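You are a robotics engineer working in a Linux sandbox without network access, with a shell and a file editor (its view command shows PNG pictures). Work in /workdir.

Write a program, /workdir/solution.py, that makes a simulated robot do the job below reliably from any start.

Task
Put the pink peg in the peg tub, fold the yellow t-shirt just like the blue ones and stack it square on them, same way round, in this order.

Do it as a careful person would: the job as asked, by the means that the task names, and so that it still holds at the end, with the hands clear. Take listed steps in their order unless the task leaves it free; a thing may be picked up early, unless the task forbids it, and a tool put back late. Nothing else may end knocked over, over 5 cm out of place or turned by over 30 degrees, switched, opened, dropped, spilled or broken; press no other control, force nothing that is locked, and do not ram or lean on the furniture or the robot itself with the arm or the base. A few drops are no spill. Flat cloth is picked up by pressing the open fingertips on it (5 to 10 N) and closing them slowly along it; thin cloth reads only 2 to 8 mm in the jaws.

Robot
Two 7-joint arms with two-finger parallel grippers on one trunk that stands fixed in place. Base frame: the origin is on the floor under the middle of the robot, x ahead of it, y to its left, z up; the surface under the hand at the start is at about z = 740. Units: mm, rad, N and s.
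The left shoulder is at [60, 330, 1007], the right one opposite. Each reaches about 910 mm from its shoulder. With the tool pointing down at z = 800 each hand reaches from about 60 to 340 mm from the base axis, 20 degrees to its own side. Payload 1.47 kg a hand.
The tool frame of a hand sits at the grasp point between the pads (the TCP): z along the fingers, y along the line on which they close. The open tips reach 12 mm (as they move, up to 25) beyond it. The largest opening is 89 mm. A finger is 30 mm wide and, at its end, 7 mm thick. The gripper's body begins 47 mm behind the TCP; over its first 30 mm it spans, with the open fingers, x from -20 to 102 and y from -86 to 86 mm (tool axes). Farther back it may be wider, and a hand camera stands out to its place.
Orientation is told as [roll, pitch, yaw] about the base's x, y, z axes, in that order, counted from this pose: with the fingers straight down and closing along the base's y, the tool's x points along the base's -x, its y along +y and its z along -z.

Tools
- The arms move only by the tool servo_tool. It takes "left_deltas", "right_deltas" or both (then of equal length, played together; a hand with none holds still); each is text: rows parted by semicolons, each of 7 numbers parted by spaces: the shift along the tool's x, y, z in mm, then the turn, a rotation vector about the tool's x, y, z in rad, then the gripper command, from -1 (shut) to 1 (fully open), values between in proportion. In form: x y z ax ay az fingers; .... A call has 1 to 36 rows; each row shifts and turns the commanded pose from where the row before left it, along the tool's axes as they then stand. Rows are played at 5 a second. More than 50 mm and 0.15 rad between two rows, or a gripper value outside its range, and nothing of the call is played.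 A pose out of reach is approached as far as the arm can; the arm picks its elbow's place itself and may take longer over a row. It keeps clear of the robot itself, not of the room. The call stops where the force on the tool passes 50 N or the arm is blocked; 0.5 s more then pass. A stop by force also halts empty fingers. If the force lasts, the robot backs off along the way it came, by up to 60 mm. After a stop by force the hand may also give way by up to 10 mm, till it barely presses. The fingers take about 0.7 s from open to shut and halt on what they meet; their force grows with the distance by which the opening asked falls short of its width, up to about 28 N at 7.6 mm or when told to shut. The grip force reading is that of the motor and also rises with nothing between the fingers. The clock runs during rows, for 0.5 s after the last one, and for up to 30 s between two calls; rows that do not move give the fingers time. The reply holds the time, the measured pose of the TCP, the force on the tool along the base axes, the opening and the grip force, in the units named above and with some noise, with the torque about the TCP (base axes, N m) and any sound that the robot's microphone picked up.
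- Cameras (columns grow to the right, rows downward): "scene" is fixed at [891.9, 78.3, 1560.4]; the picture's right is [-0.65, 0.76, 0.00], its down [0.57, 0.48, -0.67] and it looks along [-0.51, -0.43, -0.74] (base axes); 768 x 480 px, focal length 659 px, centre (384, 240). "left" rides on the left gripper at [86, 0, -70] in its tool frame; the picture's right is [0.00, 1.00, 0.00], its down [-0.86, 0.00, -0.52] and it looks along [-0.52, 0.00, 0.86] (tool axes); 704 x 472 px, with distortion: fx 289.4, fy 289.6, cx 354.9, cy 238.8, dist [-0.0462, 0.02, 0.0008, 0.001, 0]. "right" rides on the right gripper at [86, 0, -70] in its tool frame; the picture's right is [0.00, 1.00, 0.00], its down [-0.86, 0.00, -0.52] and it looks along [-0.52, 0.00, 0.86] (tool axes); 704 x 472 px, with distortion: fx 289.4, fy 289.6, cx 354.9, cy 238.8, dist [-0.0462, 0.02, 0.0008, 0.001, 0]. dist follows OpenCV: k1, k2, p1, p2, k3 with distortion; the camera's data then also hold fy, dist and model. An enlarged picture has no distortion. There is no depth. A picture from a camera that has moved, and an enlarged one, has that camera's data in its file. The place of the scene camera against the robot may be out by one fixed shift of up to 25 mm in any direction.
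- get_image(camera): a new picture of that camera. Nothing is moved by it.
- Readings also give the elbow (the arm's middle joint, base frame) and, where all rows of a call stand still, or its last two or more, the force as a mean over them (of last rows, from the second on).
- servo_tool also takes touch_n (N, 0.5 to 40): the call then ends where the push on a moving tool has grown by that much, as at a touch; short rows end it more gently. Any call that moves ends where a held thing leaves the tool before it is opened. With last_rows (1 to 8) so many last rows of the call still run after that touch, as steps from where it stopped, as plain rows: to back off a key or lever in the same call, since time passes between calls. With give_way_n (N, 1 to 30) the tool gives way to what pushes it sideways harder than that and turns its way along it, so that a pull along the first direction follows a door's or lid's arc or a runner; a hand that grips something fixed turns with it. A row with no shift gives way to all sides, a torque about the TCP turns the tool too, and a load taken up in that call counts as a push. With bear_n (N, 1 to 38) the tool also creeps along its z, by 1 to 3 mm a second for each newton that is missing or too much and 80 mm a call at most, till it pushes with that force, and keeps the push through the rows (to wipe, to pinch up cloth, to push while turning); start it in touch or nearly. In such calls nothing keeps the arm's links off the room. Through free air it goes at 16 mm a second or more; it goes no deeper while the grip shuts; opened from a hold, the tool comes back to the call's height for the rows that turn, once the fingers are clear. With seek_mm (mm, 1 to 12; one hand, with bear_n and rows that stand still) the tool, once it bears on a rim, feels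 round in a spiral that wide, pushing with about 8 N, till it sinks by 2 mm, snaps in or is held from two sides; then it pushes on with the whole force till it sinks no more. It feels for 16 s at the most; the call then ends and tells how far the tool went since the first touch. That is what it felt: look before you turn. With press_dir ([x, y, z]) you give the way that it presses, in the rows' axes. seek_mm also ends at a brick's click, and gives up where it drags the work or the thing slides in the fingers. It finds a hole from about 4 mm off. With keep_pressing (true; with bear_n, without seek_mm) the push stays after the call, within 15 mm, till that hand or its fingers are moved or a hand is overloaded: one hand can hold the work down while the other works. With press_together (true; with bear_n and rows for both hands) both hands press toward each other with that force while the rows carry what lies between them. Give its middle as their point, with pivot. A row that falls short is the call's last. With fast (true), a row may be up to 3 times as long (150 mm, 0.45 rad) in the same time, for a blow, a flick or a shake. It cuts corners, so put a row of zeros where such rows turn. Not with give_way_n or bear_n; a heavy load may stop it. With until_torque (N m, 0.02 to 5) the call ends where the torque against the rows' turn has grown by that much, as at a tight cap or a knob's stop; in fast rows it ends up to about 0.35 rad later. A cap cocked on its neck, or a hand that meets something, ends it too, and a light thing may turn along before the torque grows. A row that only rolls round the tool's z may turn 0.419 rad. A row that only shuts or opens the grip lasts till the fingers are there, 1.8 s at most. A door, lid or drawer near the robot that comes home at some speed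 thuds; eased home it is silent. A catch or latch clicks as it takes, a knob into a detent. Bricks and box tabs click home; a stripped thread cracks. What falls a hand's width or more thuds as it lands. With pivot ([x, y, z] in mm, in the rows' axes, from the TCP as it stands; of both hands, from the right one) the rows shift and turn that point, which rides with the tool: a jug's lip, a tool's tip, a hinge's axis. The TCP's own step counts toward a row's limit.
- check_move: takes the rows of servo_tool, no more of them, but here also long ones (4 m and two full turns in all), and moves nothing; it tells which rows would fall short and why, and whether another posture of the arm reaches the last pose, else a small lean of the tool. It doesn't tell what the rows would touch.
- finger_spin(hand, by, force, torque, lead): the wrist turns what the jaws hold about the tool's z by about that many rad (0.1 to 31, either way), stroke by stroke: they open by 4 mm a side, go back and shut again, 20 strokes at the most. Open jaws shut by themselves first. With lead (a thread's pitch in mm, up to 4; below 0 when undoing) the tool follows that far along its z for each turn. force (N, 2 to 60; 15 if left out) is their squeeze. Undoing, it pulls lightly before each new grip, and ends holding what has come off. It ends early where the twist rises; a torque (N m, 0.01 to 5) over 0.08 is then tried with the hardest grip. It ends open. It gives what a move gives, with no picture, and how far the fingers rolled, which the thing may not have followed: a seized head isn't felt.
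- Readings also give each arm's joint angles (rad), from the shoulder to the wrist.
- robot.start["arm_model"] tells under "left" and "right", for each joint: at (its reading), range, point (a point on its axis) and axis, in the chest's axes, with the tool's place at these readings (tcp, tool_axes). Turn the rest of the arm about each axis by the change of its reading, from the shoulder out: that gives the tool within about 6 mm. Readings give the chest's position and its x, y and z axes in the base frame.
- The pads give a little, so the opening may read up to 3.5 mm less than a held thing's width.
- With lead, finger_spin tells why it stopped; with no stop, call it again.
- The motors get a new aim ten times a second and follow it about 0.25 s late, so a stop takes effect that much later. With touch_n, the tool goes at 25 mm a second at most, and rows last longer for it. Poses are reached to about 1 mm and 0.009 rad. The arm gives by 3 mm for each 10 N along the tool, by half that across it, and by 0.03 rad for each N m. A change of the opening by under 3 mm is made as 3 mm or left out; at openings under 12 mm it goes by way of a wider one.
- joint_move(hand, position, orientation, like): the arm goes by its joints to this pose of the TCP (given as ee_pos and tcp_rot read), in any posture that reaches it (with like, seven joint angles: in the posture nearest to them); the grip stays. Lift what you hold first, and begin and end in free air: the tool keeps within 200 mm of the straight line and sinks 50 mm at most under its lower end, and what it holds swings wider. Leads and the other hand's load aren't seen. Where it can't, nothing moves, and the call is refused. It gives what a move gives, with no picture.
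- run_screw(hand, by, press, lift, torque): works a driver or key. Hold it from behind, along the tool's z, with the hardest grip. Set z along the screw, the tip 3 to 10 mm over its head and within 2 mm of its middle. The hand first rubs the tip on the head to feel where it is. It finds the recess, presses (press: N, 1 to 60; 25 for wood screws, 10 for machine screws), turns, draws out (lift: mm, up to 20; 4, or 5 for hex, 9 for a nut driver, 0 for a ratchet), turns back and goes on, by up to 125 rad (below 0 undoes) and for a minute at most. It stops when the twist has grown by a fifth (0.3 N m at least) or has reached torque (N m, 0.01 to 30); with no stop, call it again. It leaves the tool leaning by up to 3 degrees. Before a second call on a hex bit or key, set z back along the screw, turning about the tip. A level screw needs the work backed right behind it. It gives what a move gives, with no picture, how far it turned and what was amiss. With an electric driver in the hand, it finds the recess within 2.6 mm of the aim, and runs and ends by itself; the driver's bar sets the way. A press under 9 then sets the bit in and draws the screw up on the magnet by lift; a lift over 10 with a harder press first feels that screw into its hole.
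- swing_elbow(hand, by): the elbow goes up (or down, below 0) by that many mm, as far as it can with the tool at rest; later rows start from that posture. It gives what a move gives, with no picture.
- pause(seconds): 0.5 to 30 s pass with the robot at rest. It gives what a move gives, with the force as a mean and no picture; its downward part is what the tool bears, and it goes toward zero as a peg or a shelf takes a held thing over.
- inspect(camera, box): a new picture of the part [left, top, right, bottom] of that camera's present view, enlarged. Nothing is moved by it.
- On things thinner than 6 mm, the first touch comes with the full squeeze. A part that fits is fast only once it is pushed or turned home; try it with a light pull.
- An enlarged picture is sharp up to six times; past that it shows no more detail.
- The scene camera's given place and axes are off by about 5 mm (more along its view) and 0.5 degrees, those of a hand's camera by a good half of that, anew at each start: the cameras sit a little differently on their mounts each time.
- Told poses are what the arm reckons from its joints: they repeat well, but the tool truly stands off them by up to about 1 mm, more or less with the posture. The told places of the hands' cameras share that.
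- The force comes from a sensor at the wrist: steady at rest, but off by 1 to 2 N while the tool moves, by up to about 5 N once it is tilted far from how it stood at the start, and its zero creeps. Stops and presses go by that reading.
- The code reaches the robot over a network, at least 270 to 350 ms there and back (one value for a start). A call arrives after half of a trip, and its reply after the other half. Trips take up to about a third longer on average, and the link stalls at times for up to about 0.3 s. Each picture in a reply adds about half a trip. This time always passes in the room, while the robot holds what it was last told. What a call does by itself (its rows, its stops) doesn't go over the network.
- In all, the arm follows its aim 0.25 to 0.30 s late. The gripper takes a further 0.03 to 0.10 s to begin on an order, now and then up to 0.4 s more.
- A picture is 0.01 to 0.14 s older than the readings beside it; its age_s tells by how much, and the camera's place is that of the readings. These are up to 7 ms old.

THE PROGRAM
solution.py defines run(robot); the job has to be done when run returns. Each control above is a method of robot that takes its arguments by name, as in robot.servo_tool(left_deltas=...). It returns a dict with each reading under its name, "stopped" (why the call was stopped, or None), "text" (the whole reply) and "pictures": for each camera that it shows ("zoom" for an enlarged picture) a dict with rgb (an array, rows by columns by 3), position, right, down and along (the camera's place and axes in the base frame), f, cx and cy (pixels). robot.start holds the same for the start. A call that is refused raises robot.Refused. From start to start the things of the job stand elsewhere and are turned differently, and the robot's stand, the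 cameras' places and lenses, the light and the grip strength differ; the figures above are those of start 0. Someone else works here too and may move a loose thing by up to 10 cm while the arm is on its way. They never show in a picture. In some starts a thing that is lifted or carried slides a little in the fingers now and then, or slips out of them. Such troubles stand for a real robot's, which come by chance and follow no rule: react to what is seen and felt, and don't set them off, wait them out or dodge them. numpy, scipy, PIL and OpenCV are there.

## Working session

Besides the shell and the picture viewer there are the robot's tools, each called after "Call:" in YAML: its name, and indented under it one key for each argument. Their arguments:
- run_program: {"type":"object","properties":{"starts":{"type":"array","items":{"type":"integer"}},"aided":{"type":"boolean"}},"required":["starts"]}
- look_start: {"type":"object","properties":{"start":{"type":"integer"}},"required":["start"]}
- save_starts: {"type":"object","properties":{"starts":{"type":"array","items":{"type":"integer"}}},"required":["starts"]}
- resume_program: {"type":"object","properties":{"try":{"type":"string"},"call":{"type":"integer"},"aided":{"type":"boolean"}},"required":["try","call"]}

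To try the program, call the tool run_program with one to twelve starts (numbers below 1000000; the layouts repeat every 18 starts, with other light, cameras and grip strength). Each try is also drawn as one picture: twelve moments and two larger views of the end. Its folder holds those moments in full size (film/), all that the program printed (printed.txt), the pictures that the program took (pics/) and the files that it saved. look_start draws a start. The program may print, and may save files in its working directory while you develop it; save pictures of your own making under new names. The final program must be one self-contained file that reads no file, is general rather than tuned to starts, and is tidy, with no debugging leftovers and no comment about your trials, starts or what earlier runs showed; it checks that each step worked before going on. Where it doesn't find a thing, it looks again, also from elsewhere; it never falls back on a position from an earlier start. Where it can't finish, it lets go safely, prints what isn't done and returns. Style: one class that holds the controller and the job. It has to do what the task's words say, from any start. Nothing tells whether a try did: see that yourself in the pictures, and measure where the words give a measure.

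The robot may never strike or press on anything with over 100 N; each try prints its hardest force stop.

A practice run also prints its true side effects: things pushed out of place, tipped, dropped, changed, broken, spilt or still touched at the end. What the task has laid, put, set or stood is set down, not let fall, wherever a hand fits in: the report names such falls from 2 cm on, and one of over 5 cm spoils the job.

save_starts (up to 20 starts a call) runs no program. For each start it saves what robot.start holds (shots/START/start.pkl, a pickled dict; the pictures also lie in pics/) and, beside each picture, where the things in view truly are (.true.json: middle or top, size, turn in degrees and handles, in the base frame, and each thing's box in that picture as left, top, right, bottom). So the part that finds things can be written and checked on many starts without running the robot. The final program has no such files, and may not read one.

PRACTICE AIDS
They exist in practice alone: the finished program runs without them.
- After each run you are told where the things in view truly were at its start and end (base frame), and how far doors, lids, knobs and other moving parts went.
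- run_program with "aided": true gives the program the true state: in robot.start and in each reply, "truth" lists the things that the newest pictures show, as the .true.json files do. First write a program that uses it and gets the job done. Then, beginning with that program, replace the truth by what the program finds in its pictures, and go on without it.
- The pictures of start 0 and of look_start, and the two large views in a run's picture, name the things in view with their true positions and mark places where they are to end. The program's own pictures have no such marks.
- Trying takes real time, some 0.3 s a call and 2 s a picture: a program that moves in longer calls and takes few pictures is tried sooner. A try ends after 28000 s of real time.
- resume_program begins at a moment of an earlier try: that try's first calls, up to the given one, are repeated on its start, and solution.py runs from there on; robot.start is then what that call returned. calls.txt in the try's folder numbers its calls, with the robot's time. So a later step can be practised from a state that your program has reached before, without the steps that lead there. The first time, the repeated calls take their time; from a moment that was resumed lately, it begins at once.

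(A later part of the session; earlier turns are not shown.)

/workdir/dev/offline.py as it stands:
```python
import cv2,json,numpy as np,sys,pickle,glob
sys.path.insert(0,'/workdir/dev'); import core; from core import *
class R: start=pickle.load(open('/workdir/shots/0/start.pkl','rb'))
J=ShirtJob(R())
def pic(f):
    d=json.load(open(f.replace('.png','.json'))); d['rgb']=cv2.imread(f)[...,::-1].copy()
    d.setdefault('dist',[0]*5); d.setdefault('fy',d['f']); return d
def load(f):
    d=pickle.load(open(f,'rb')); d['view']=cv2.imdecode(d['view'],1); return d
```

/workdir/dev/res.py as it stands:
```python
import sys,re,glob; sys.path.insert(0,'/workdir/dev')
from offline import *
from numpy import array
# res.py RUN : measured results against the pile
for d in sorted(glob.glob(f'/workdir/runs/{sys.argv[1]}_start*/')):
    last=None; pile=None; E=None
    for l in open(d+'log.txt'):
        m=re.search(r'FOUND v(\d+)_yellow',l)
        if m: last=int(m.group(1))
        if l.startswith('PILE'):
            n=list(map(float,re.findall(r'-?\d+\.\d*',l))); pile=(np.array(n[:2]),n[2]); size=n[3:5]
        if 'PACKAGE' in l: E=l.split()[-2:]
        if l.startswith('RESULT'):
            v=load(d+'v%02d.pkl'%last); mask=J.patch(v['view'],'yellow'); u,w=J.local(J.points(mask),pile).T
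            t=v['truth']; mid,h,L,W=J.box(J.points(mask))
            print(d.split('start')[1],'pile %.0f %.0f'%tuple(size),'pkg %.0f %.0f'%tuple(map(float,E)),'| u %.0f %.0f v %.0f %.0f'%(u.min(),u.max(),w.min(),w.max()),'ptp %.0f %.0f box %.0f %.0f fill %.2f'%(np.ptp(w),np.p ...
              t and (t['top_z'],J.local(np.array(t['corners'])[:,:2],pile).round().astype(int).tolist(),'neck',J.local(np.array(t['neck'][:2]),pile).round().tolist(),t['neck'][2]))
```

```bash
cd /workdir; python3 dev/res.py 029 | cut -c1-230; cat dev/st.py; cat dev/sn.py; for d in runs/029_*; do echo $d; grep -E 'FAULTS|TUG|TROUBLE|PACKAGE|HELD|LIES|FLAT' $d/log.txt | cut -c1-150; done
```

```text
182/ pile 222 182 pkg 229 191 | u -101 113 v 17 222 ptp 206 214 box 214 205 fill 0.86 (837.0, [[-99, 26], [-48, 218], [74, 219], [107, 29]], 'neck', [2.0, 171.0], 805.0)
182/ pile 222 182 pkg 229 191 | u -101 113 v 17 222 ptp 206 214 box 214 205 fill 0.86 (837.0, [[-99, 26], [-48, 218], [74, 219], [107, 29]], 'neck', [2.0, 171.0], 805.0)
182/ pile 222 182 pkg 229 191 | u -101 113 v 13 232 ptp 219 214 box 219 214 fill 0.83 (816.0, [[-99, 24], [-59, 214], [77, 219], [110, 29]], 'neck', [-6.0, 210.0], 787.0)
182/ pile 223 182 pkg 206 197 | u -100 107 v 12 211 ptp 199 208 box 205 196 fill 0.91 (849.0, [[-82, 17], [-83, 194], [87, 194], [99, 37]], 'neck', [41.0, 120.0], 800.0)
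182/ pile 223 182 pkg 206 197 | u -101 107 v 12 215 ptp 202 208 box 204 200 fill 0.91 (849.0, [[-82, 17], [-82, 201], [86, 195], [98, 38]], 'neck', [40.0, 120.0], 800.0)
182/ pile 223 182 pkg 206 197 | u -104 105 v 9 218 ptp 210 209 box 210 202 fill 0.90 (830.0, [[-83, 203], [77, 211], [94, 34], [-80, 9]], 'neck', [29.0, 127.0], 799.0)
184/ pile 222 182 pkg 206 182 | u -93 97 v -4 216 ptp 220 190 box 220 190 fill 0.89 (828.0, [[-87, 10], [-75, 197], [76, 205], [92, 5]], 'neck', [5.0, 172.0], 799.0)
184/ pile 222 182 pkg 206 182 | u -93 97 v 0 216 ptp 216 190 box 216 190 fill 0.89 (826.0, [[-86, 14], [-75, 201], [79, 205], [90, 4]], 'neck', [9.0, 175.0], 800.0)
184/ pile 222 182 pkg 206 182 | u -95 97 v -8 216 ptp 224 192 box 223 190 fill 0.90 (821.0, [[-91, 10], [-77, 202], [81, 205], [84, -5]], 'neck', [11.0, 171.0], 799.0)
185/ pile 222 181 pkg 211 184 | u -102 92 v -10 215 ptp 224 194 box 222 192 fill 0.91 (823.0, [[-89, 8], [-81, 203], [82, 192], [82, -4]], 'neck', [-16.0, 177.0], 796.0)
185/ pile 222 181 pkg 211 184 | u -100 96 v -7 216 ptp 223 195 box 223 192 fill 0.93 (823.0, [[-87, 8], [-82, 203], [84, 199], [85, -1]], 'neck', [-14.0, 179.0], 794.0)
185/ pile 222 181 pkg 211 184 | u -98 97 v -11 216 ptp 227 195 box 227 191 fill 0.93 (815.0, [[-88, 5], [-83, 204], [90, 198], [84, -4]], 'neck', [-12.0, 176.0], 794.0)
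186/ pile 222 181 pkg 216 187 | u -93 106 v 1 204 ptp 203 199 box 200 198 fill 0.92 (824.0, [[-83, 3], [-85, 194], [86, 192], [104, 9]], 'neck', [-31.0, 182.0], 808.0)
186/ pile 222 181 pkg 216 187 | u -91 106 v 7 212 ptp 205 198 box 204 196 fill 0.91 (822.0, [[-82, 10], [-84, 199], [76, 207], [105, 17]], 'neck', [-30.0, 192.0], 790.0)
186/ pile 222 181 pkg 216 187 | u -92 102 v 3 212 ptp 209 194 box 208 192 fill 0.93 (817.0, [[-88, 13], [-84, 199], [76, 207], [102, 13]], 'neck', [-30.0, 192.0], 790.0)
187/ pile 222 181 pkg 208 192 | u -94 99 v -3 210 ptp 213 194 box 212 192 fill 0.94 (828.0, [[-91, 0], [-83, 201], [91, 195], [85, 1]], 'neck', [-18.0, 141.0], 809.0)
187/ pile 222 181 pkg 208 192 | u -94 100 v -0 211 ptp 212 194 box 212 194 fill 0.94 (825.0, [[-89, 0], [-83, 201], [94, 200], [87, 9]], 'neck', [-22.0, 179.0], 801.0)
187/ pile 222 181 pkg 208 192 | u -95 99 v -3 211 ptp 214 194 box 215 192 fill 0.94 (817.0, [[-89, -2], [-73, 212], [95, 200], [83, 2]], 'neck', [-19.0, 180.0], 799.0)
188/ pile 226 185 pkg 216 205 | u -110 99 v 2 222 ptp 220 209 box 220 207 fill 0.95 (827.0, [[-104, 6], [-96, 210], [96, 194], [87, 13]], 'neck', [-5.0, 185.0], 789.0)
188/ pile 226 185 pkg 216 205 | u -110 101 v 2 222 ptp 220 211 box 220 208 fill 0.94 (827.0, [[-104, 6], [-96, 210], [96, 194], [87, 13]], 'neck', [-5.0, 185.0], 789.0)
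188/ pile 226 185 pkg 216 205 | u -109 101 v -3 222 ptp 225 210 box 224 209 fill 0.94 (818.0, [[-104, 4], [-98, 212], [96, 195], [84, 7]], 'neck', [-1.0, 184.0], 788.0)
189/ pile 220 179 pkg 210 186 | u -95 95 v -5 207 ptp 212 190 box 202 191 fill 0.92 (830.0, [[-93, 12], [-76, 202], [84, 187], [78, -4]], 'neck', [5.0, 172.0], 794.0)
189/ pile 220 179 pkg 210 186 | u -95 97 v -1 207 ptp 208 192 box 200 192 fill 0.92 (827.0, [[-93, 13], [-77, 202], [83, 192], [79, -1]], 'neck', [8.0, 180.0], 791.0)
189/ pile 220 179 pkg 210 186 | u -93 97 v -6 207 ptp 213 189 box 209 190 fill 0.92 (821.0, [[-92, 9], [-80, 203], [83, 192], [78, -6]], 'neck', [8.0, 177.0], 790.0)
190/ pile 222 180 pkg 220 188 | u -97 98 v -2 204 ptp 206 195 box 206 195 fill 0.92 (825.0, [[-97, 8], [-79, 206], [87, 195], [94, 2]], 'neck', [-16.0, 195.0], 792.0)
190/ pile 222 180 pkg 220 188 | u -97 103 v 6 232 ptp 226 201 box 221 202 fill 0.85 (826.0, [[-94, 17], [-73, 222], [90, 197], [97, 13]], 'neck', [-37.0, 204.0], 795.0)
190/ pile 222 180 pkg 220 188 | u -98 100 v 3 230 ptp 227 197 box 222 199 fill 0.87 (819.0, [[-96, 15], [-90, 206], [90, 197], [95, 8]], 'neck', [-36.0, 200.0], 794.0)
190/ pile 221 181 pkg 226 192 | u -100 100 v 0 203 ptp 203 199 box 201 197 fill 0.90 (823.0, [[-99, 16], [-79, 204], [77, 192], [92, 13]], 'neck', [23.0, 193.0], 790.0)
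190/ pile 221 181 pkg 226 192 | u -101 102 v 6 220 ptp 214 203 box 213 199 fill 0.85 (822.0, [[-99, 20], [-82, 208], [78, 193], [91, 18]], 'neck', [22.0, 200.0], 794.0)
190/ pile 221 181 pkg 226 192 | u -98 103 v 2 218 ptp 216 201 box 214 199 fill 0.87 (815.0, [[-99, 15], [-84, 208], [78, 194], [87, 11]], 'neck', [20.0, 202.0], 788.0)
193/ pile 224 183 pkg 218 198 | u -117 89 v -6 218 ptp 224 206 box 222 206 fill 0.89 (822.0, [[-112, 14], [-84, 208], [87, 196], [79, 2]], 'neck', [-23.0, 179.0], 795.0)
193/ pile 224 183 pkg 218 198 | u -115 90 v -3 218 ptp 221 205 box 220 206 fill 0.90 (823.0, [[-110, 14], [-84, 209], [86, 197], [82, 7]], 'neck', [-22.0, 182.0], 796.0)
193/ pile 224 183 pkg 218 198 | u -115 89 v -5 218 ptp 223 204 box 223 203 fill 0.91 (817.0, [[-111, 11], [-90, 212], [88, 197], [86, 9]], 'neck', [-24.0, 181.0], 794.0)
195/ pile 222 182 pkg 220 192 | u -112 98 v -34 215 ptp 249 211 box 247 209 fill 0.85 (841.0, [[-52, -40], [-104, 188], [82, 178], [81, -42]], 'neck', [-62.0, 98.0], 821.0)
195/ pile 222 182 pkg 220 192 | u -112 99 v -34 219 ptp 253 211 box 255 207 fill 0.86 (841.0, [[-51, -40], [-104, 188], [82, 183], [84, -42]], 'neck', [-62.0, 98.0], 821.0)
195/ pile 222 182 pkg 220 192 | u -110 99 v -41 224 ptp 265 209 box 266 206 fill 0.85 (829.0, [[-48, -47], [-88, 208], [60, 218], [90, -42]], 'neck', [-57.0, 90.0], 822.0)
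196/ pile 222 181 pkg 214 192 | u -106 98 v -8 220 ptp 229 203 box 219 197 fill 0.95 (825.0, [[-105, 14], [-85, 211], [88, 194], [76, -2]], 'neck', [-3.0, 189.0], 789.0)
196/ pile 222 181 pkg 214 192 | u -106 98 v -8 220 ptp 229 203 box 219 197 fill 0.95 (825.0, [[-105, 14], [-85, 211], [88, 194], [76, -2]], 'neck', [-3.0, 189.0], 789.0)
196/ pile 222 181 pkg 214 192 | u -104 98 v -13 221 ptp 233 202 box 225 196 fill 0.94 (815.0, [[-102, 8], [-90, 212], [91, 194], [72, -8]], 'neck', [0.0, 185.0], 787.0)
198/ pile 221 181 pkg 213 179 | u -87 96 v -11 206 ptp 217 183 box 214 183 fill 0.88 (827.0, [[-88, 12], [-64, 209], [84, 182], [85, -1]], 'neck', [-3.0, 171.0], 814.0)
198/ pile 221 181 pkg 213 179 | u -85 101 v -3 207 ptp 210 186 box 209 184 fill 0.88 (825.0, [[-85, 17], [-68, 209], [88, 183], [88, 9]], 'neck', [9.0, 192.0], 794.0)
198/ pile 221 181 pkg 213 179 | u -85 98 v -7 207 ptp 214 183 box 212 180 fill 0.90 (821.0, [[-84, 15], [-68, 209], [90, 183], [84, 2]], 'neck', [13.0, 189.0], 797.0)
import cv2,glob,sys,re,numpy as np
sys.path.insert(0,'/workdir/dev'); from mont import mont
# st.py RUN WIDTH COLS starts : package and each result, from above
run,w,cols=sys.argv[1],int(sys.argv[2]),int(sys.argv[3]); fs=[]
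def crop(f,txt):
    im=cv2.imread(f); hsv=cv2.cvtColor(im,cv2.COLOR_BGR2HSV); m=(hsv[...,0]>15)&(hsv[...,0]<37)&(hsv[...,1]>115)
    ys,xs=np.nonzero(m); cy,cx=int(np.median(ys)),int(np.median(xs))
    p=cv2.copyMakeBorder(im,200,200,200,200,cv2.BORDER_CONSTANT)
    c=cv2.resize(p[cy+125:cy+275,cx+130:cx+270],None,fx=2,fy=2,interpolation=cv2.INTER_CUBIC)
    cv2.putText(c,txt,(4,18),0,.6,(255,255,255),1,cv2.LINE_AA); return c
for st in sys.argv[4:]:
    d=f'/workdir/runs/{run}_start{st}/'; last=None
    for l in open(d+'log.txt'):
        m=re.search(r'FOUND (v\d+_yellow.png)',l)
        if m: last=d+m.group(1)
        if 'HELD' in l: fs.append(crop(last,st+' package'))
        if l.startswith('RESULT'): fs.append(crop(last,st+' '+l.split()[1][:5]))
mont(fs,cols,w)
import sys,glob,cv2,numpy as np
sys.path.insert(0,'/workdir/dev'); from mont import mont
# sn.py RUN WIDTH start:idx,idx ...
run,w=sys.argv[1],int(sys.argv[2]); fs=[]
for a in sys.argv[3:]:
    st,_,ix=a.partition(':'); g=sorted(glob.glob(f'/workdir/runs/{run}_start{st}/s[0-9]*_*.png'))
    for f in ([g[int(i)] for i in ix.split(',')] if ix else g):
        im=cv2.resize(cv2.imread(f),(w,w),interpolation=cv2.INTER_AREA)
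        cv2.putText(im,f'{st}:{f.split("/")[-1][1:-4]}',(4,14),0,.5,(255,255,255),1,cv2.LINE_AA); fs.append(im)
mont(fs,1600//w,w)
runs/029_start182
FLAT 87 (array([787.9744404,  15.6474007]), np.float64(-3.137085464469164))
  PACKAGE [601.  14.] -3.04 230.3067571936723 191.26004154958946
  FAULTS [-10.37, -11.13, -4.81, -0.03, -0.12] fill 0.87
  PACKAGE [601.  14.] -3.04 229.24122601064977 191.4803082533748
  HELD -4 [229. 237.] 72 [[-62.0, 187.0], [54.0, 191.0]] [11.2, 8.8] [[-46.0, 166.0], [47.0, 172.0]]
  LIES left 0.0
  LIES right 0.0
  TUG -52 218.16100684843096 4.082431872272167
  TUG 52 222.24345434464 -1.5623936889141987e-05
  FAULTS [5.16, -1.59, 1.08, 0.01, -0.24] fill 0.83
  TROUBLE the shirt is on the pile, but it is not of the size of the others and a part of it sticks out and it is not square
FLAT 309 (array([797.97664167,  43.634087  ]), np.float64(3.1793467645945306))
  TROUBLE the cloth is not in the hand
  TROUBLE the cloth is not in the hand
  PACKAGE [618.  32.] 3.26 206.41381057198757 197.47022737236784
  HELD -10 [207. 208.] 56 [[-68.0, 172.0], [48.0, 172.0]] [8.8, 7.6] [[-52.0, 151.0], [41.0, 153.0]]
  LIES left 0.0
  LIES right 0.0
  TUG -52 205.14095588662144 18.07785514853481
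  TUG 52 211.26213038931058 11.956680645845665
  FAULTS [0.55, -9.47, -4.63, -0.06, 0.03] fill 0.9
  TROUBLE the shirt is on the pile, but it is not of the size of the others and it lies askew
runs/029_start184
FLAT 87 (array([775.       ,  -0.7962406]), np.float64(-3.1595606445045923))
  PACKAGE [578.  -8.] -3.12 206.60679860469315 184.0020088819264
  FAULTS [-5.76, -3.63, -6.89, -0.07, -0.16] fill 0.91
  PACKAGE [577.  -8.] -3.12 206.2524457648828 182.07946484407557
  HELD -2 [208. 214.] 56 [[-60.0, 174.0], [56.0, 177.0]] [7.1, 6.3] [[-48.0, 155.0], [50.0, 158.0]]
  LIES left 0.0
  LIES right 0.0
  TUG -52 204.0 18.0
  TUG 52 214.0 8.0
  FAULTS [-17.0, -12.0, -3.76, -0.06, -0.12] fill 0.9
runs/029_start185
FLAT 88 (array([821.08700602,  83.3332535 ]), np.float64(2.9487143545167167))
  PACKAGE [634. 121.] 2.97 212.09930305076932 184.81690914647294
  FAULTS [-12.73, -12.24, -5.94, -0.07, -0.25] fill 0.91
  PACKAGE [633. 121.] 2.97 211.1169531168963 183.5174172532464
  HELD 12 [219. 216.] 56 [[-46.0, 182.0], [70.0, 181.0]] [6.4, 8.0] [[-40.0, 164.0], [63.0, 162.0]]
  LIES left 0.0
  LIES right 0.0
  TUG 52 204.00301614598922 17.986714688971716
  TUG -52 211.99710566478603 9.992625170174904
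  FAULTS [-13.63, -12.24, -8.39, -0.09, -0.19] fill 0.93
runs/029_start186
FLAT 91 (array([810.65904949, 137.52353451]), np.float64(2.782361389008664))
  PACKAGE [641. 211.] 2.77 217.3649864619443 186.9453785984786
  FAULTS [-18.31, -17.17, -5.05, -0.05, -0.15] fill 0.89
  PACKAGE [641. 211.] 2.78 216.04716625187427 187.38135024067913
  HELD 24 [225. 213.] 56 [[-34.0, 186.0], [82.0, 180.0]] [8.0, 6.0] [[-29.0, 168.0], [74.0, 161.0]]
  LIES left 0.0
  LIES right 0.0
  TUG -52 197.74458572093064 24.192487032975606
  TUG 52 199.3298501405455 22.60722261336076
  FAULTS [-2.18, -8.14, -5.0, -0.09, -0.19] fill 0.93
runs/029_start187
FLAT 89 (array([826.19946808,  51.94763564]), np.float64(3.010150306924354))
  PACKAGE [636.  74.] 3.0 207.64196034022558 191.78929955522887
  FAULTS [-6.55, -5.85, -7.41, -0.08, -0.2] fill 0.92
  PACKAGE [635.  74.] 3.0 207.55420237793015 191.5147674337322
  HELD 16 [215. 210.] 56 [[-42.0, 178.0], [74.0, 176.0]] [7.1, 9.7] [[-31.0, 159.0], [65.0, 154.0]]
  LIES left 0.0
  LIES right 0.0
  TUG 52 199.74843534418025 22.0810934644135
  TUG -52 209.6075250465618 12.22200376203196
  FAULTS [-7.26, -7.65, -8.32, -0.1, -0.2] fill 0.94
runs/029_start188
FLAT 93 (array([854.87368996,  20.75593255]), np.float64(3.023446613321642))
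  PACKAGE [666.  41.] 3.07 215.92066216257027 204.76797583319524
  FAULTS [-7.49, -12.24, -5.16, -0.06, -0.22] fill 0.9
  PACKAGE [667.  42.] 3.08 215.8463010655379 204.74692463629913
  HELD 2 [220. 222.] 56 [[-56.0, 185.0], [60.0, 186.0]] [6.8, 8.4] [[-44.0, 167.0], [52.0, 165.0]]
  LIES left 0.0
  LIES right 0.0
  TUG 52 213.70363496287143 11.955712571308254
  TUG -52 221.57692651970814 4.082421014471549
  FAULTS [-2.38, -7.34, -8.19, -0.1, -0.2] fill 0.94
runs/029_start189
  TROUBLE the peg is not in the hand
FLAT 99 (array([777.64061975, 116.42500927]), np.float64(3.0905789433820177))
  PACKAGE [577. 116.] 3.09 211.46693627794878 186.3707475364012
  FAULTS [-12.05, -12.19, -7.96, -0.05, -0.17] fill 0.89
  PACKAGE [576. 116.] 3.09 210.18946079205298 186.37089853132323
  HELD -6 [213. 218.] 56 [[-64.0, 179.0], [52.0, 181.0]] [5.9, 8.4] [[-59.0, 160.0], [47.0, 161.0]]
  LIES left 0.0
  LIES right 0.0
  TUG 52 192.79456750892925 26.788837032086377
  TUG -52 207.04397787157725 12.53942666943837
  FAULTS [-8.87, -5.46, -7.33, -0.08, -0.17] fill 0.92
runs/029_start190
FLAT 85 (array([780.10098489,  71.99435546]), np.float64(-3.1516471297232442))
  PACKAGE [595.  73.] -3.11 220.99135234059284 188.15288266263894
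  FAULTS [-17.93, -19.31, -6.53, -0.05, -0.2] fill 0.89
  PACKAGE [595.  73.] -3.11 220.04461300124325 188.09673985229426
  HELD 14 [228. 225.] 62 [[-44.0, 188.0], [72.0, 187.0]] [8.9, 9.6] [[-29.0, 167.0], [65.0, 166.0]]
  LIES left 0.0
  LIES right 0.0
  TUG 52 198.57245390516755 22.959986280379326
  TUG -52 202.38433705773664 19.14810312781023
  FAULTS [-9.8, -14.51, 4.55, -0.03, -0.15] fill 0.87
  TROUBLE the shirt is on the pile, but a part of it sticks out
  TROUBLE the cloth is not in the hand
FLAT 371 (array([796.47321346,  69.84356145]), np.float64(3.131639273083057))
  PACKAGE [611.  66.] 3.16 225.76877499925004 192.13220076397226
  HELD -22 [219. 236.] 63 [[-80.0, 184.0], [36.0, 192.0]] [8.4, 9.6] [[-68.0, 166.0], [29.0, 171.0]]
  LIES left 0.0
  LIES right 0.0
  TUG 52 194.08116993255695 26.679389149474304
  TUG -52 197.57737664843864 23.183182433592606
  FAULTS [-6.73, -11.31, 0.34, -0.03, -0.19] fill 0.87
  TROUBLE the shirt is on the pile, but a part of it sticks out
runs/029_start193
FLAT 88 (array([780.52840004,  22.42586672]), np.float64(-3.1730188210152304))
  PACKAGE [593.  37.] -3.19 218.8751188871426 198.4489699005739
  FAULTS [-12.42, -15.14, -5.9, -0.07, -0.2] fill 0.91
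  PACKAGE [592.  38.] -3.19 217.98252410165406 198.4340478874634
  HELD 20 [226. 221.] 57 [[-38.0, 188.0], [78.0, 186.0]] [7.6, 8.9] [[-23.0, 170.0], [70.0, 165.0]]
  LIES left 0.0
  LIES right 0.0
  TUG 52 208.35713038203872 15.905107166789406
  TUG -52 216.1057802917952 8.156457257032912
  FAULTS [-6.16, -0.75, -5.38, -0.07, -0.22] fill 0.91
runs/029_start195
FLAT 187 (array([846.76730525, 277.65107909]), np.float64(2.9404578335249973))
  PACKAGE [671. 278.] 2.96 218.14411567948449 202.00890629668635
  FAULTS [-6.47, -13.26, -0.29, 0.01, -0.14] fill 0.83
  TROUBLE the shirt is folded, but it is not square
FLAT 357 (array([848.16504466, 278.51794501]), np.float64(2.9115827973807766))
  PACKAGE [669. 288.] 2.71 219.99147445666404 191.6944724306256
  HELD -6 [228. 192.] 56 [[-64.0, 183.0], [52.0, 165.0]] [7.5, 8.5] [[-59.0, 164.0], [38.0, 145.0]]
  LIES left 0.0
  LIES right 0.0
  TUG 52 195.9965774499055 25.8942153967742
  TUG -52 215.3964110967716 6.4943817499080865
  FAULTS [16.46, 17.3, 1.18, -0.01, -0.18] fill 0.85
  TROUBLE the shirt is on the pile, but it is not of the size of the others and its edges are off and a part of it sticks out
runs/029_start196
  TROUBLE the peg is not in the hand
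FLAT 109 (array([775.17612436, 186.9793322 ]), np.float64(2.809751823289638))
  PACKAGE [598. 253.] 2.85 214.58896555957432 192.98289835314202
  FAULTS [-15.63, -14.36, -4.74, -0.07, -0.26] fill 0.91
  PACKAGE [597. 254.] 2.85 213.692423819789 192.41078161309184
  HELD 6 [217. 222.] 56 [[-52.0, 182.0], [64.0, 185.0]] [8.8, 7.9] [[-48.0, 162.0], [55.0, 166.0]]
  LIES left 0.0
  LIES right 0.0
  TUG 52 209.65147376818396 11.9062807484176
  TUG -52 219.22649887049596 2.3312556461056033
  FAULTS [-6.68, -10.68, -8.55, -0.1, -0.06] fill 0.94
runs/029_start198
FLAT 89 (array([783.        ,  -6.07969925]), np.float64(-3.1666250176768047))
  PACKAGE [595. -14.] -3.23 214.63183674145228 179.08358400815425
  FAULTS [-13.55, -11.83, -6.39, -0.06, -0.2] fill 0.9
  PACKAGE [595. -13.] -3.23 212.9408995853982 178.89203091507278
  HELD 10 [221. 215.] 56 [[-56.0, 184.0], [60.0, 180.0]] [7.3, 9.6] [[-41.0, 163.0], [54.0, 158.0]]
  LIES left 0.0
  LIES right 0.0
  TUG 52 189.50223665595468 31.972250648732825
  TUG -52 205.15532172507818 16.31916557960932
  FAULTS [-7.51, -3.93, -6.61, -0.06, -0.07] fill 0.9
```

```bash
cd /workdir && python3 dev/st.py 029 200 8 182 184 185 186 187 188 189 190 193 195 196 198
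```

```text
(no output)
```

View /tmp/m.png

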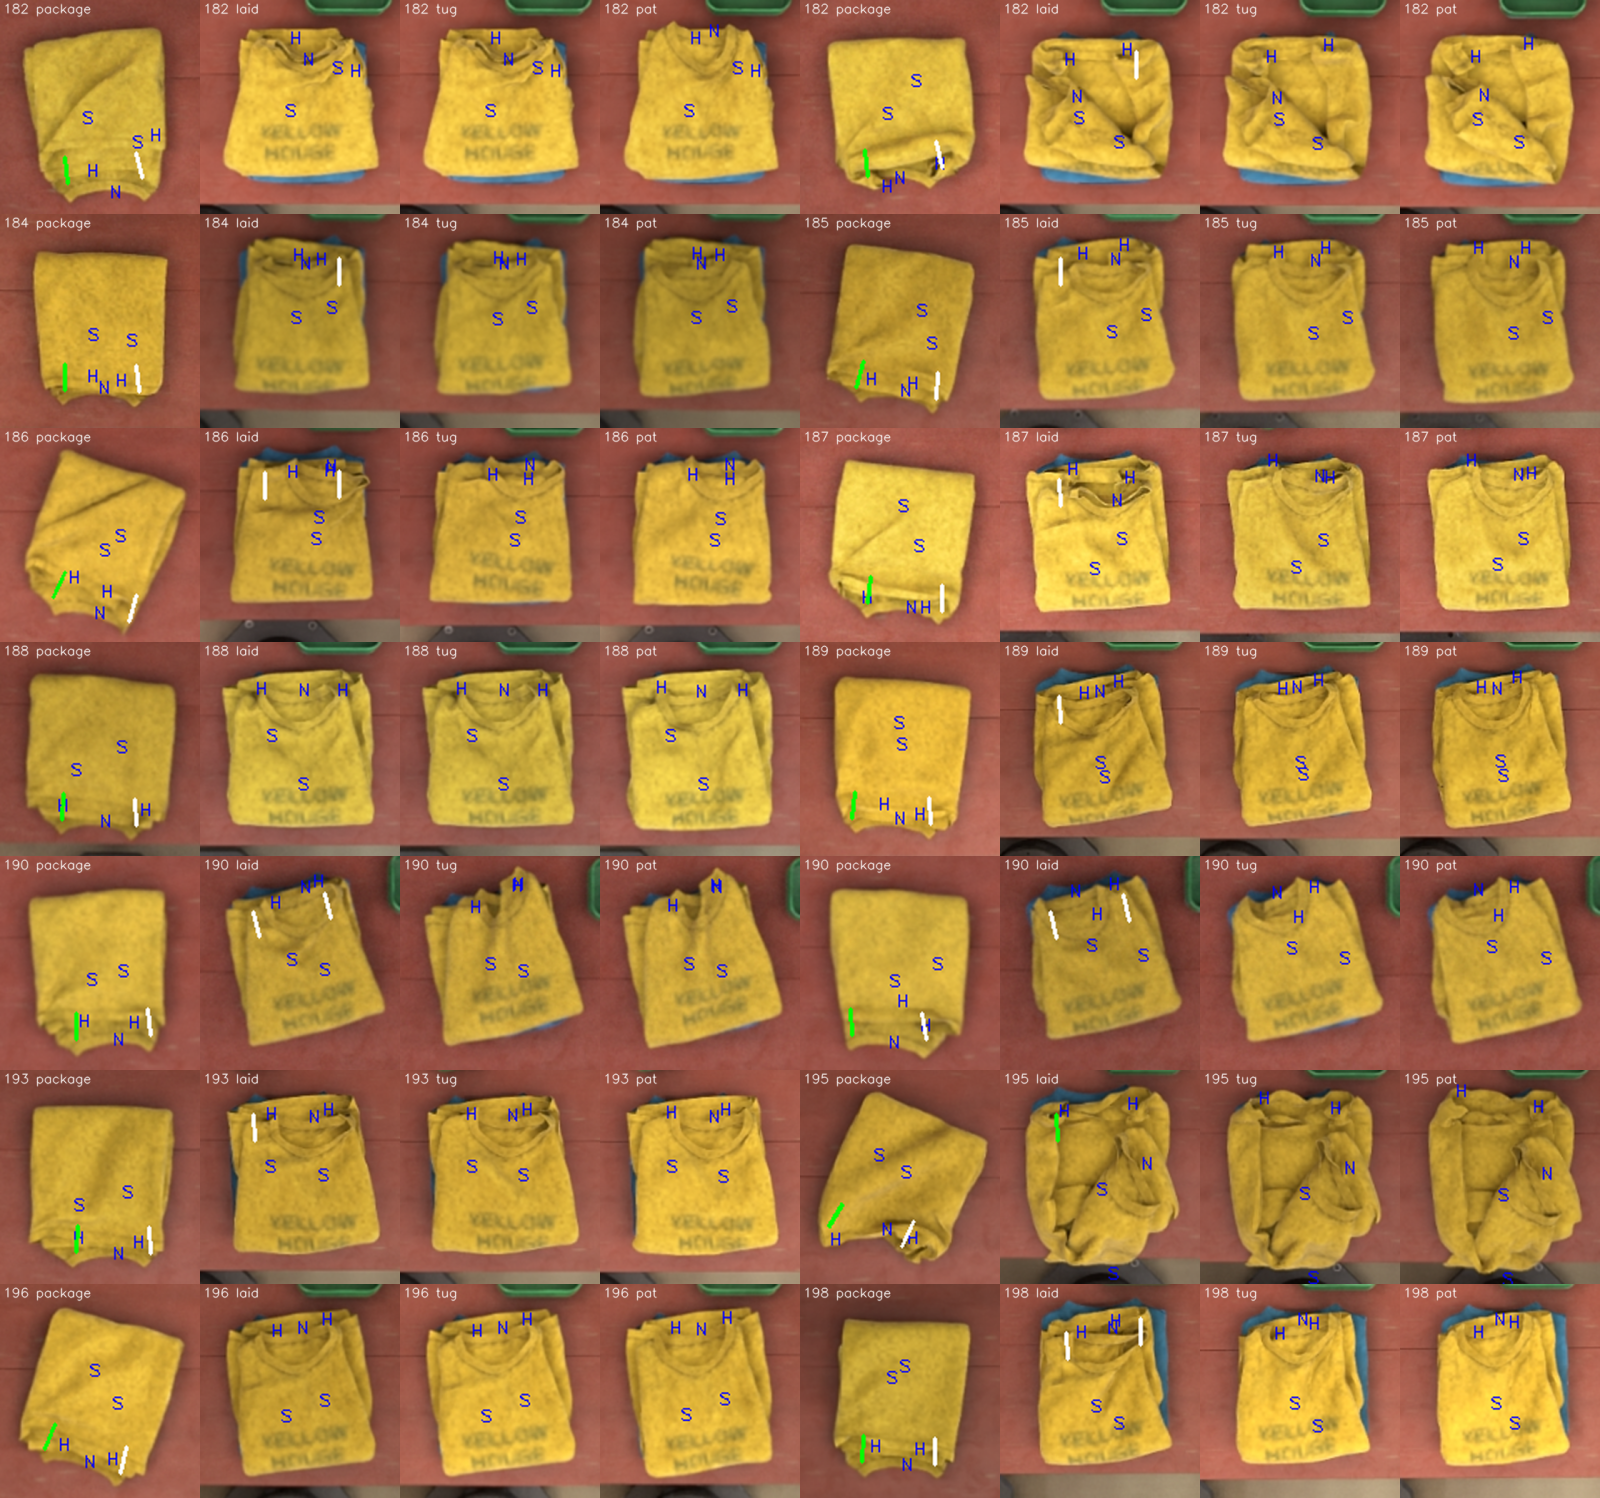

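```bash
cd /workdir && cat dev/att.py dev/seq.py; python3 dev/seq.py 029 200 8 195
```

```text
import cv2,glob,sys,re,numpy as np
sys.path.insert(0,'/workdir/dev'); from mont import mont
# att.py RUN WIDTH starts : per attempt: flat, strip, package, result
run,w=sys.argv[1],int(sys.argv[2]); fs=[]
def crop(f,txt,H=250):
    if f is None: return np.zeros((H*2,300,3),np.uint8)
    im=cv2.imread(f); hsv=cv2.cvtColor(im,cv2.COLOR_BGR2HSV); m=(hsv[...,0]>15)&(hsv[...,0]<37)&(hsv[...,1]>115)
    ys,xs=np.nonzero(m); cy,cx=int(np.median(ys)),int(np.median(xs))
    p=cv2.copyMakeBorder(im,200,200,200,200,cv2.BORDER_CONSTANT)
    c=cv2.resize(p[cy+200-H//2:cy+200+H//2,cx+125:cx+275],None,fx=2,fy=2,interpolation=cv2.INTER_CUBIC)
    cv2.putText(c,txt,(4,22),0,.8,(255,255,255),2,cv2.LINE_AA); return c
for st in sys.argv[3:]:
    d=f'/workdir/runs/{run}_start{st}/'; last=None; atts=[]
    for l in open(d+'log.txt'):
        m=re.search(r'FOUND (v\d+_yellow.png)',l)
        if m: last=d+m.group(1)
        if l.startswith('FLAT'): atts.append({})
        for key in ('HEM','PACKAGE','RESULT'):
            if l.strip().startswith(key) and atts: atts[-1][key]=last
    for i,a in enumerate(atts):
        p=np.vstack([crop(a.get('PACKAGE'),'',140)[:280],crop(a.get('RESULT'),'',140)[:280]])
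        fs.append(np.hstack([crop(a.get('HEM'),f'{st}/{i}',280),p]))
mont(fs,1600//w,w)
import os,sys,glob,cv2,numpy as np
sys.path.insert(0,'/workdir/dev'); from mont import mont
# usage: seq.py RUN WIDTH COLS starts...
run,w,cols=sys.argv[1],int(sys.argv[2]),int(sys.argv[3]); fs=[]
for st in sys.argv[4:]:
    g=sorted(glob.glob(f'/workdir/runs/{run}_start{st}/v*_yellow.png'))
    if os.environ.get('N'): a,b=map(int,os.environ['N'].split(':')); g=g[a:b or None]
    for i,f in enumerate(g):
        im=cv2.imread(f)[20:]; cv2.putText(im,f'{st}:'+f.split('/')[-1][1:3],(250,14),0,.55,(255,255,255),1,cv2.LINE_AA); fs.append(im)
    while len(fs)%cols: fs.append(np.zeros_like(fs[0]))
mont(fs,cols,w)
```

View /tmp/m.png

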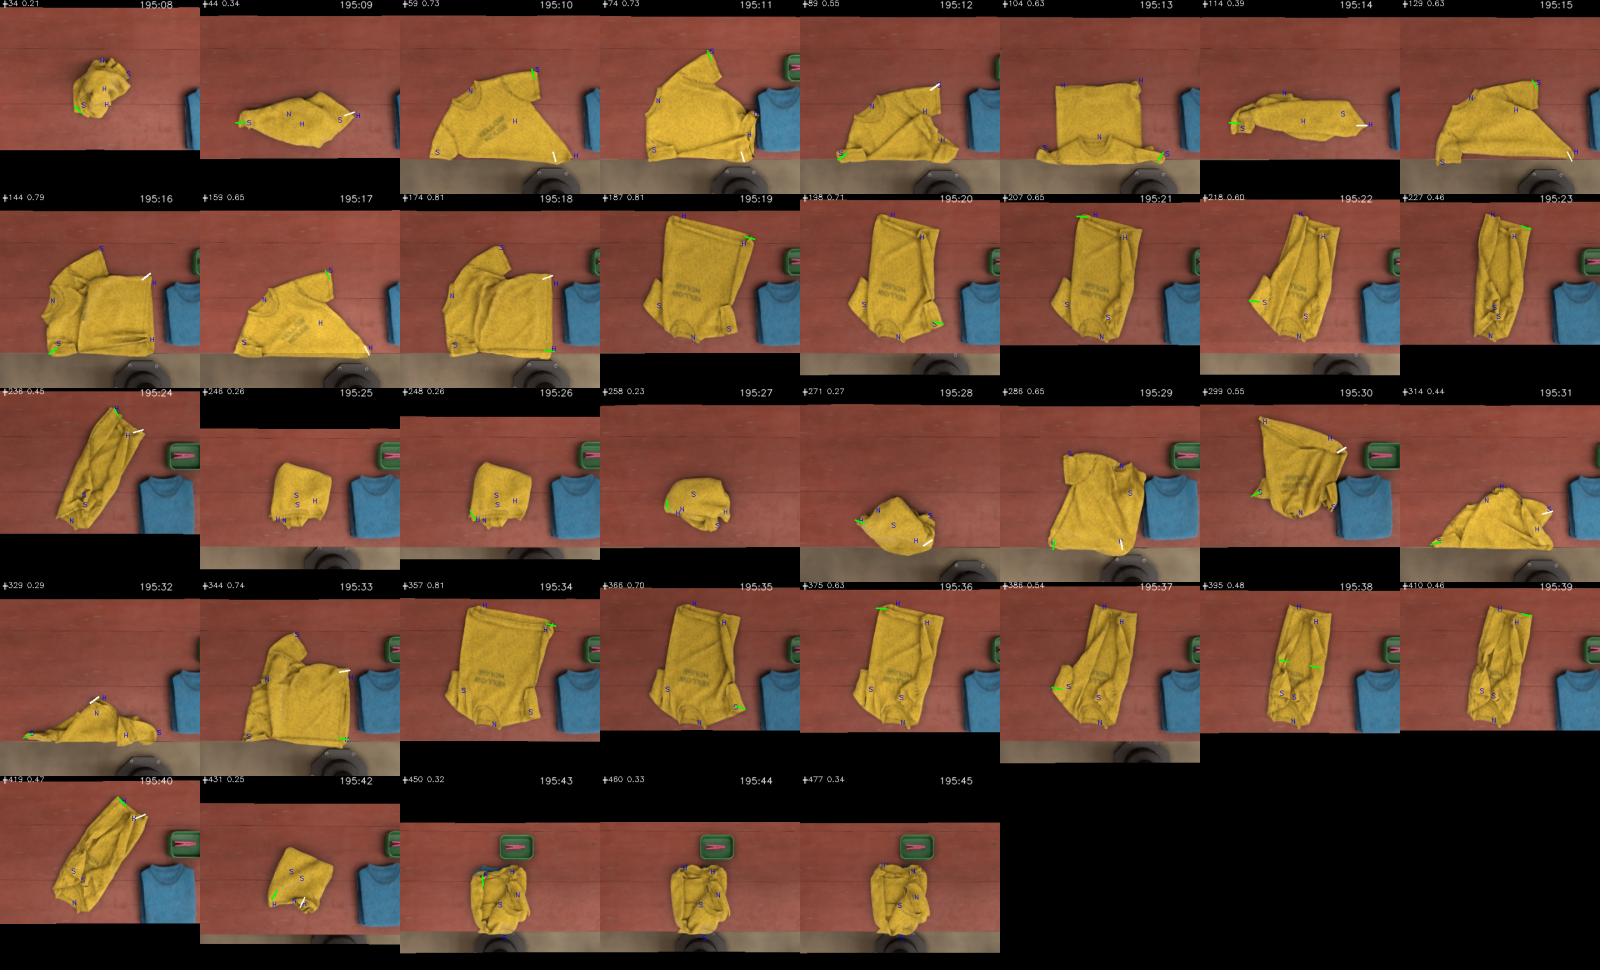

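```bash
cd /workdir && python3 dev/seq.py 029 200 8 182; cp /tmp/m.png /tmp/m1.png; python3 dev/seq.py 029 200 8 190
```

```text
(no output)
```

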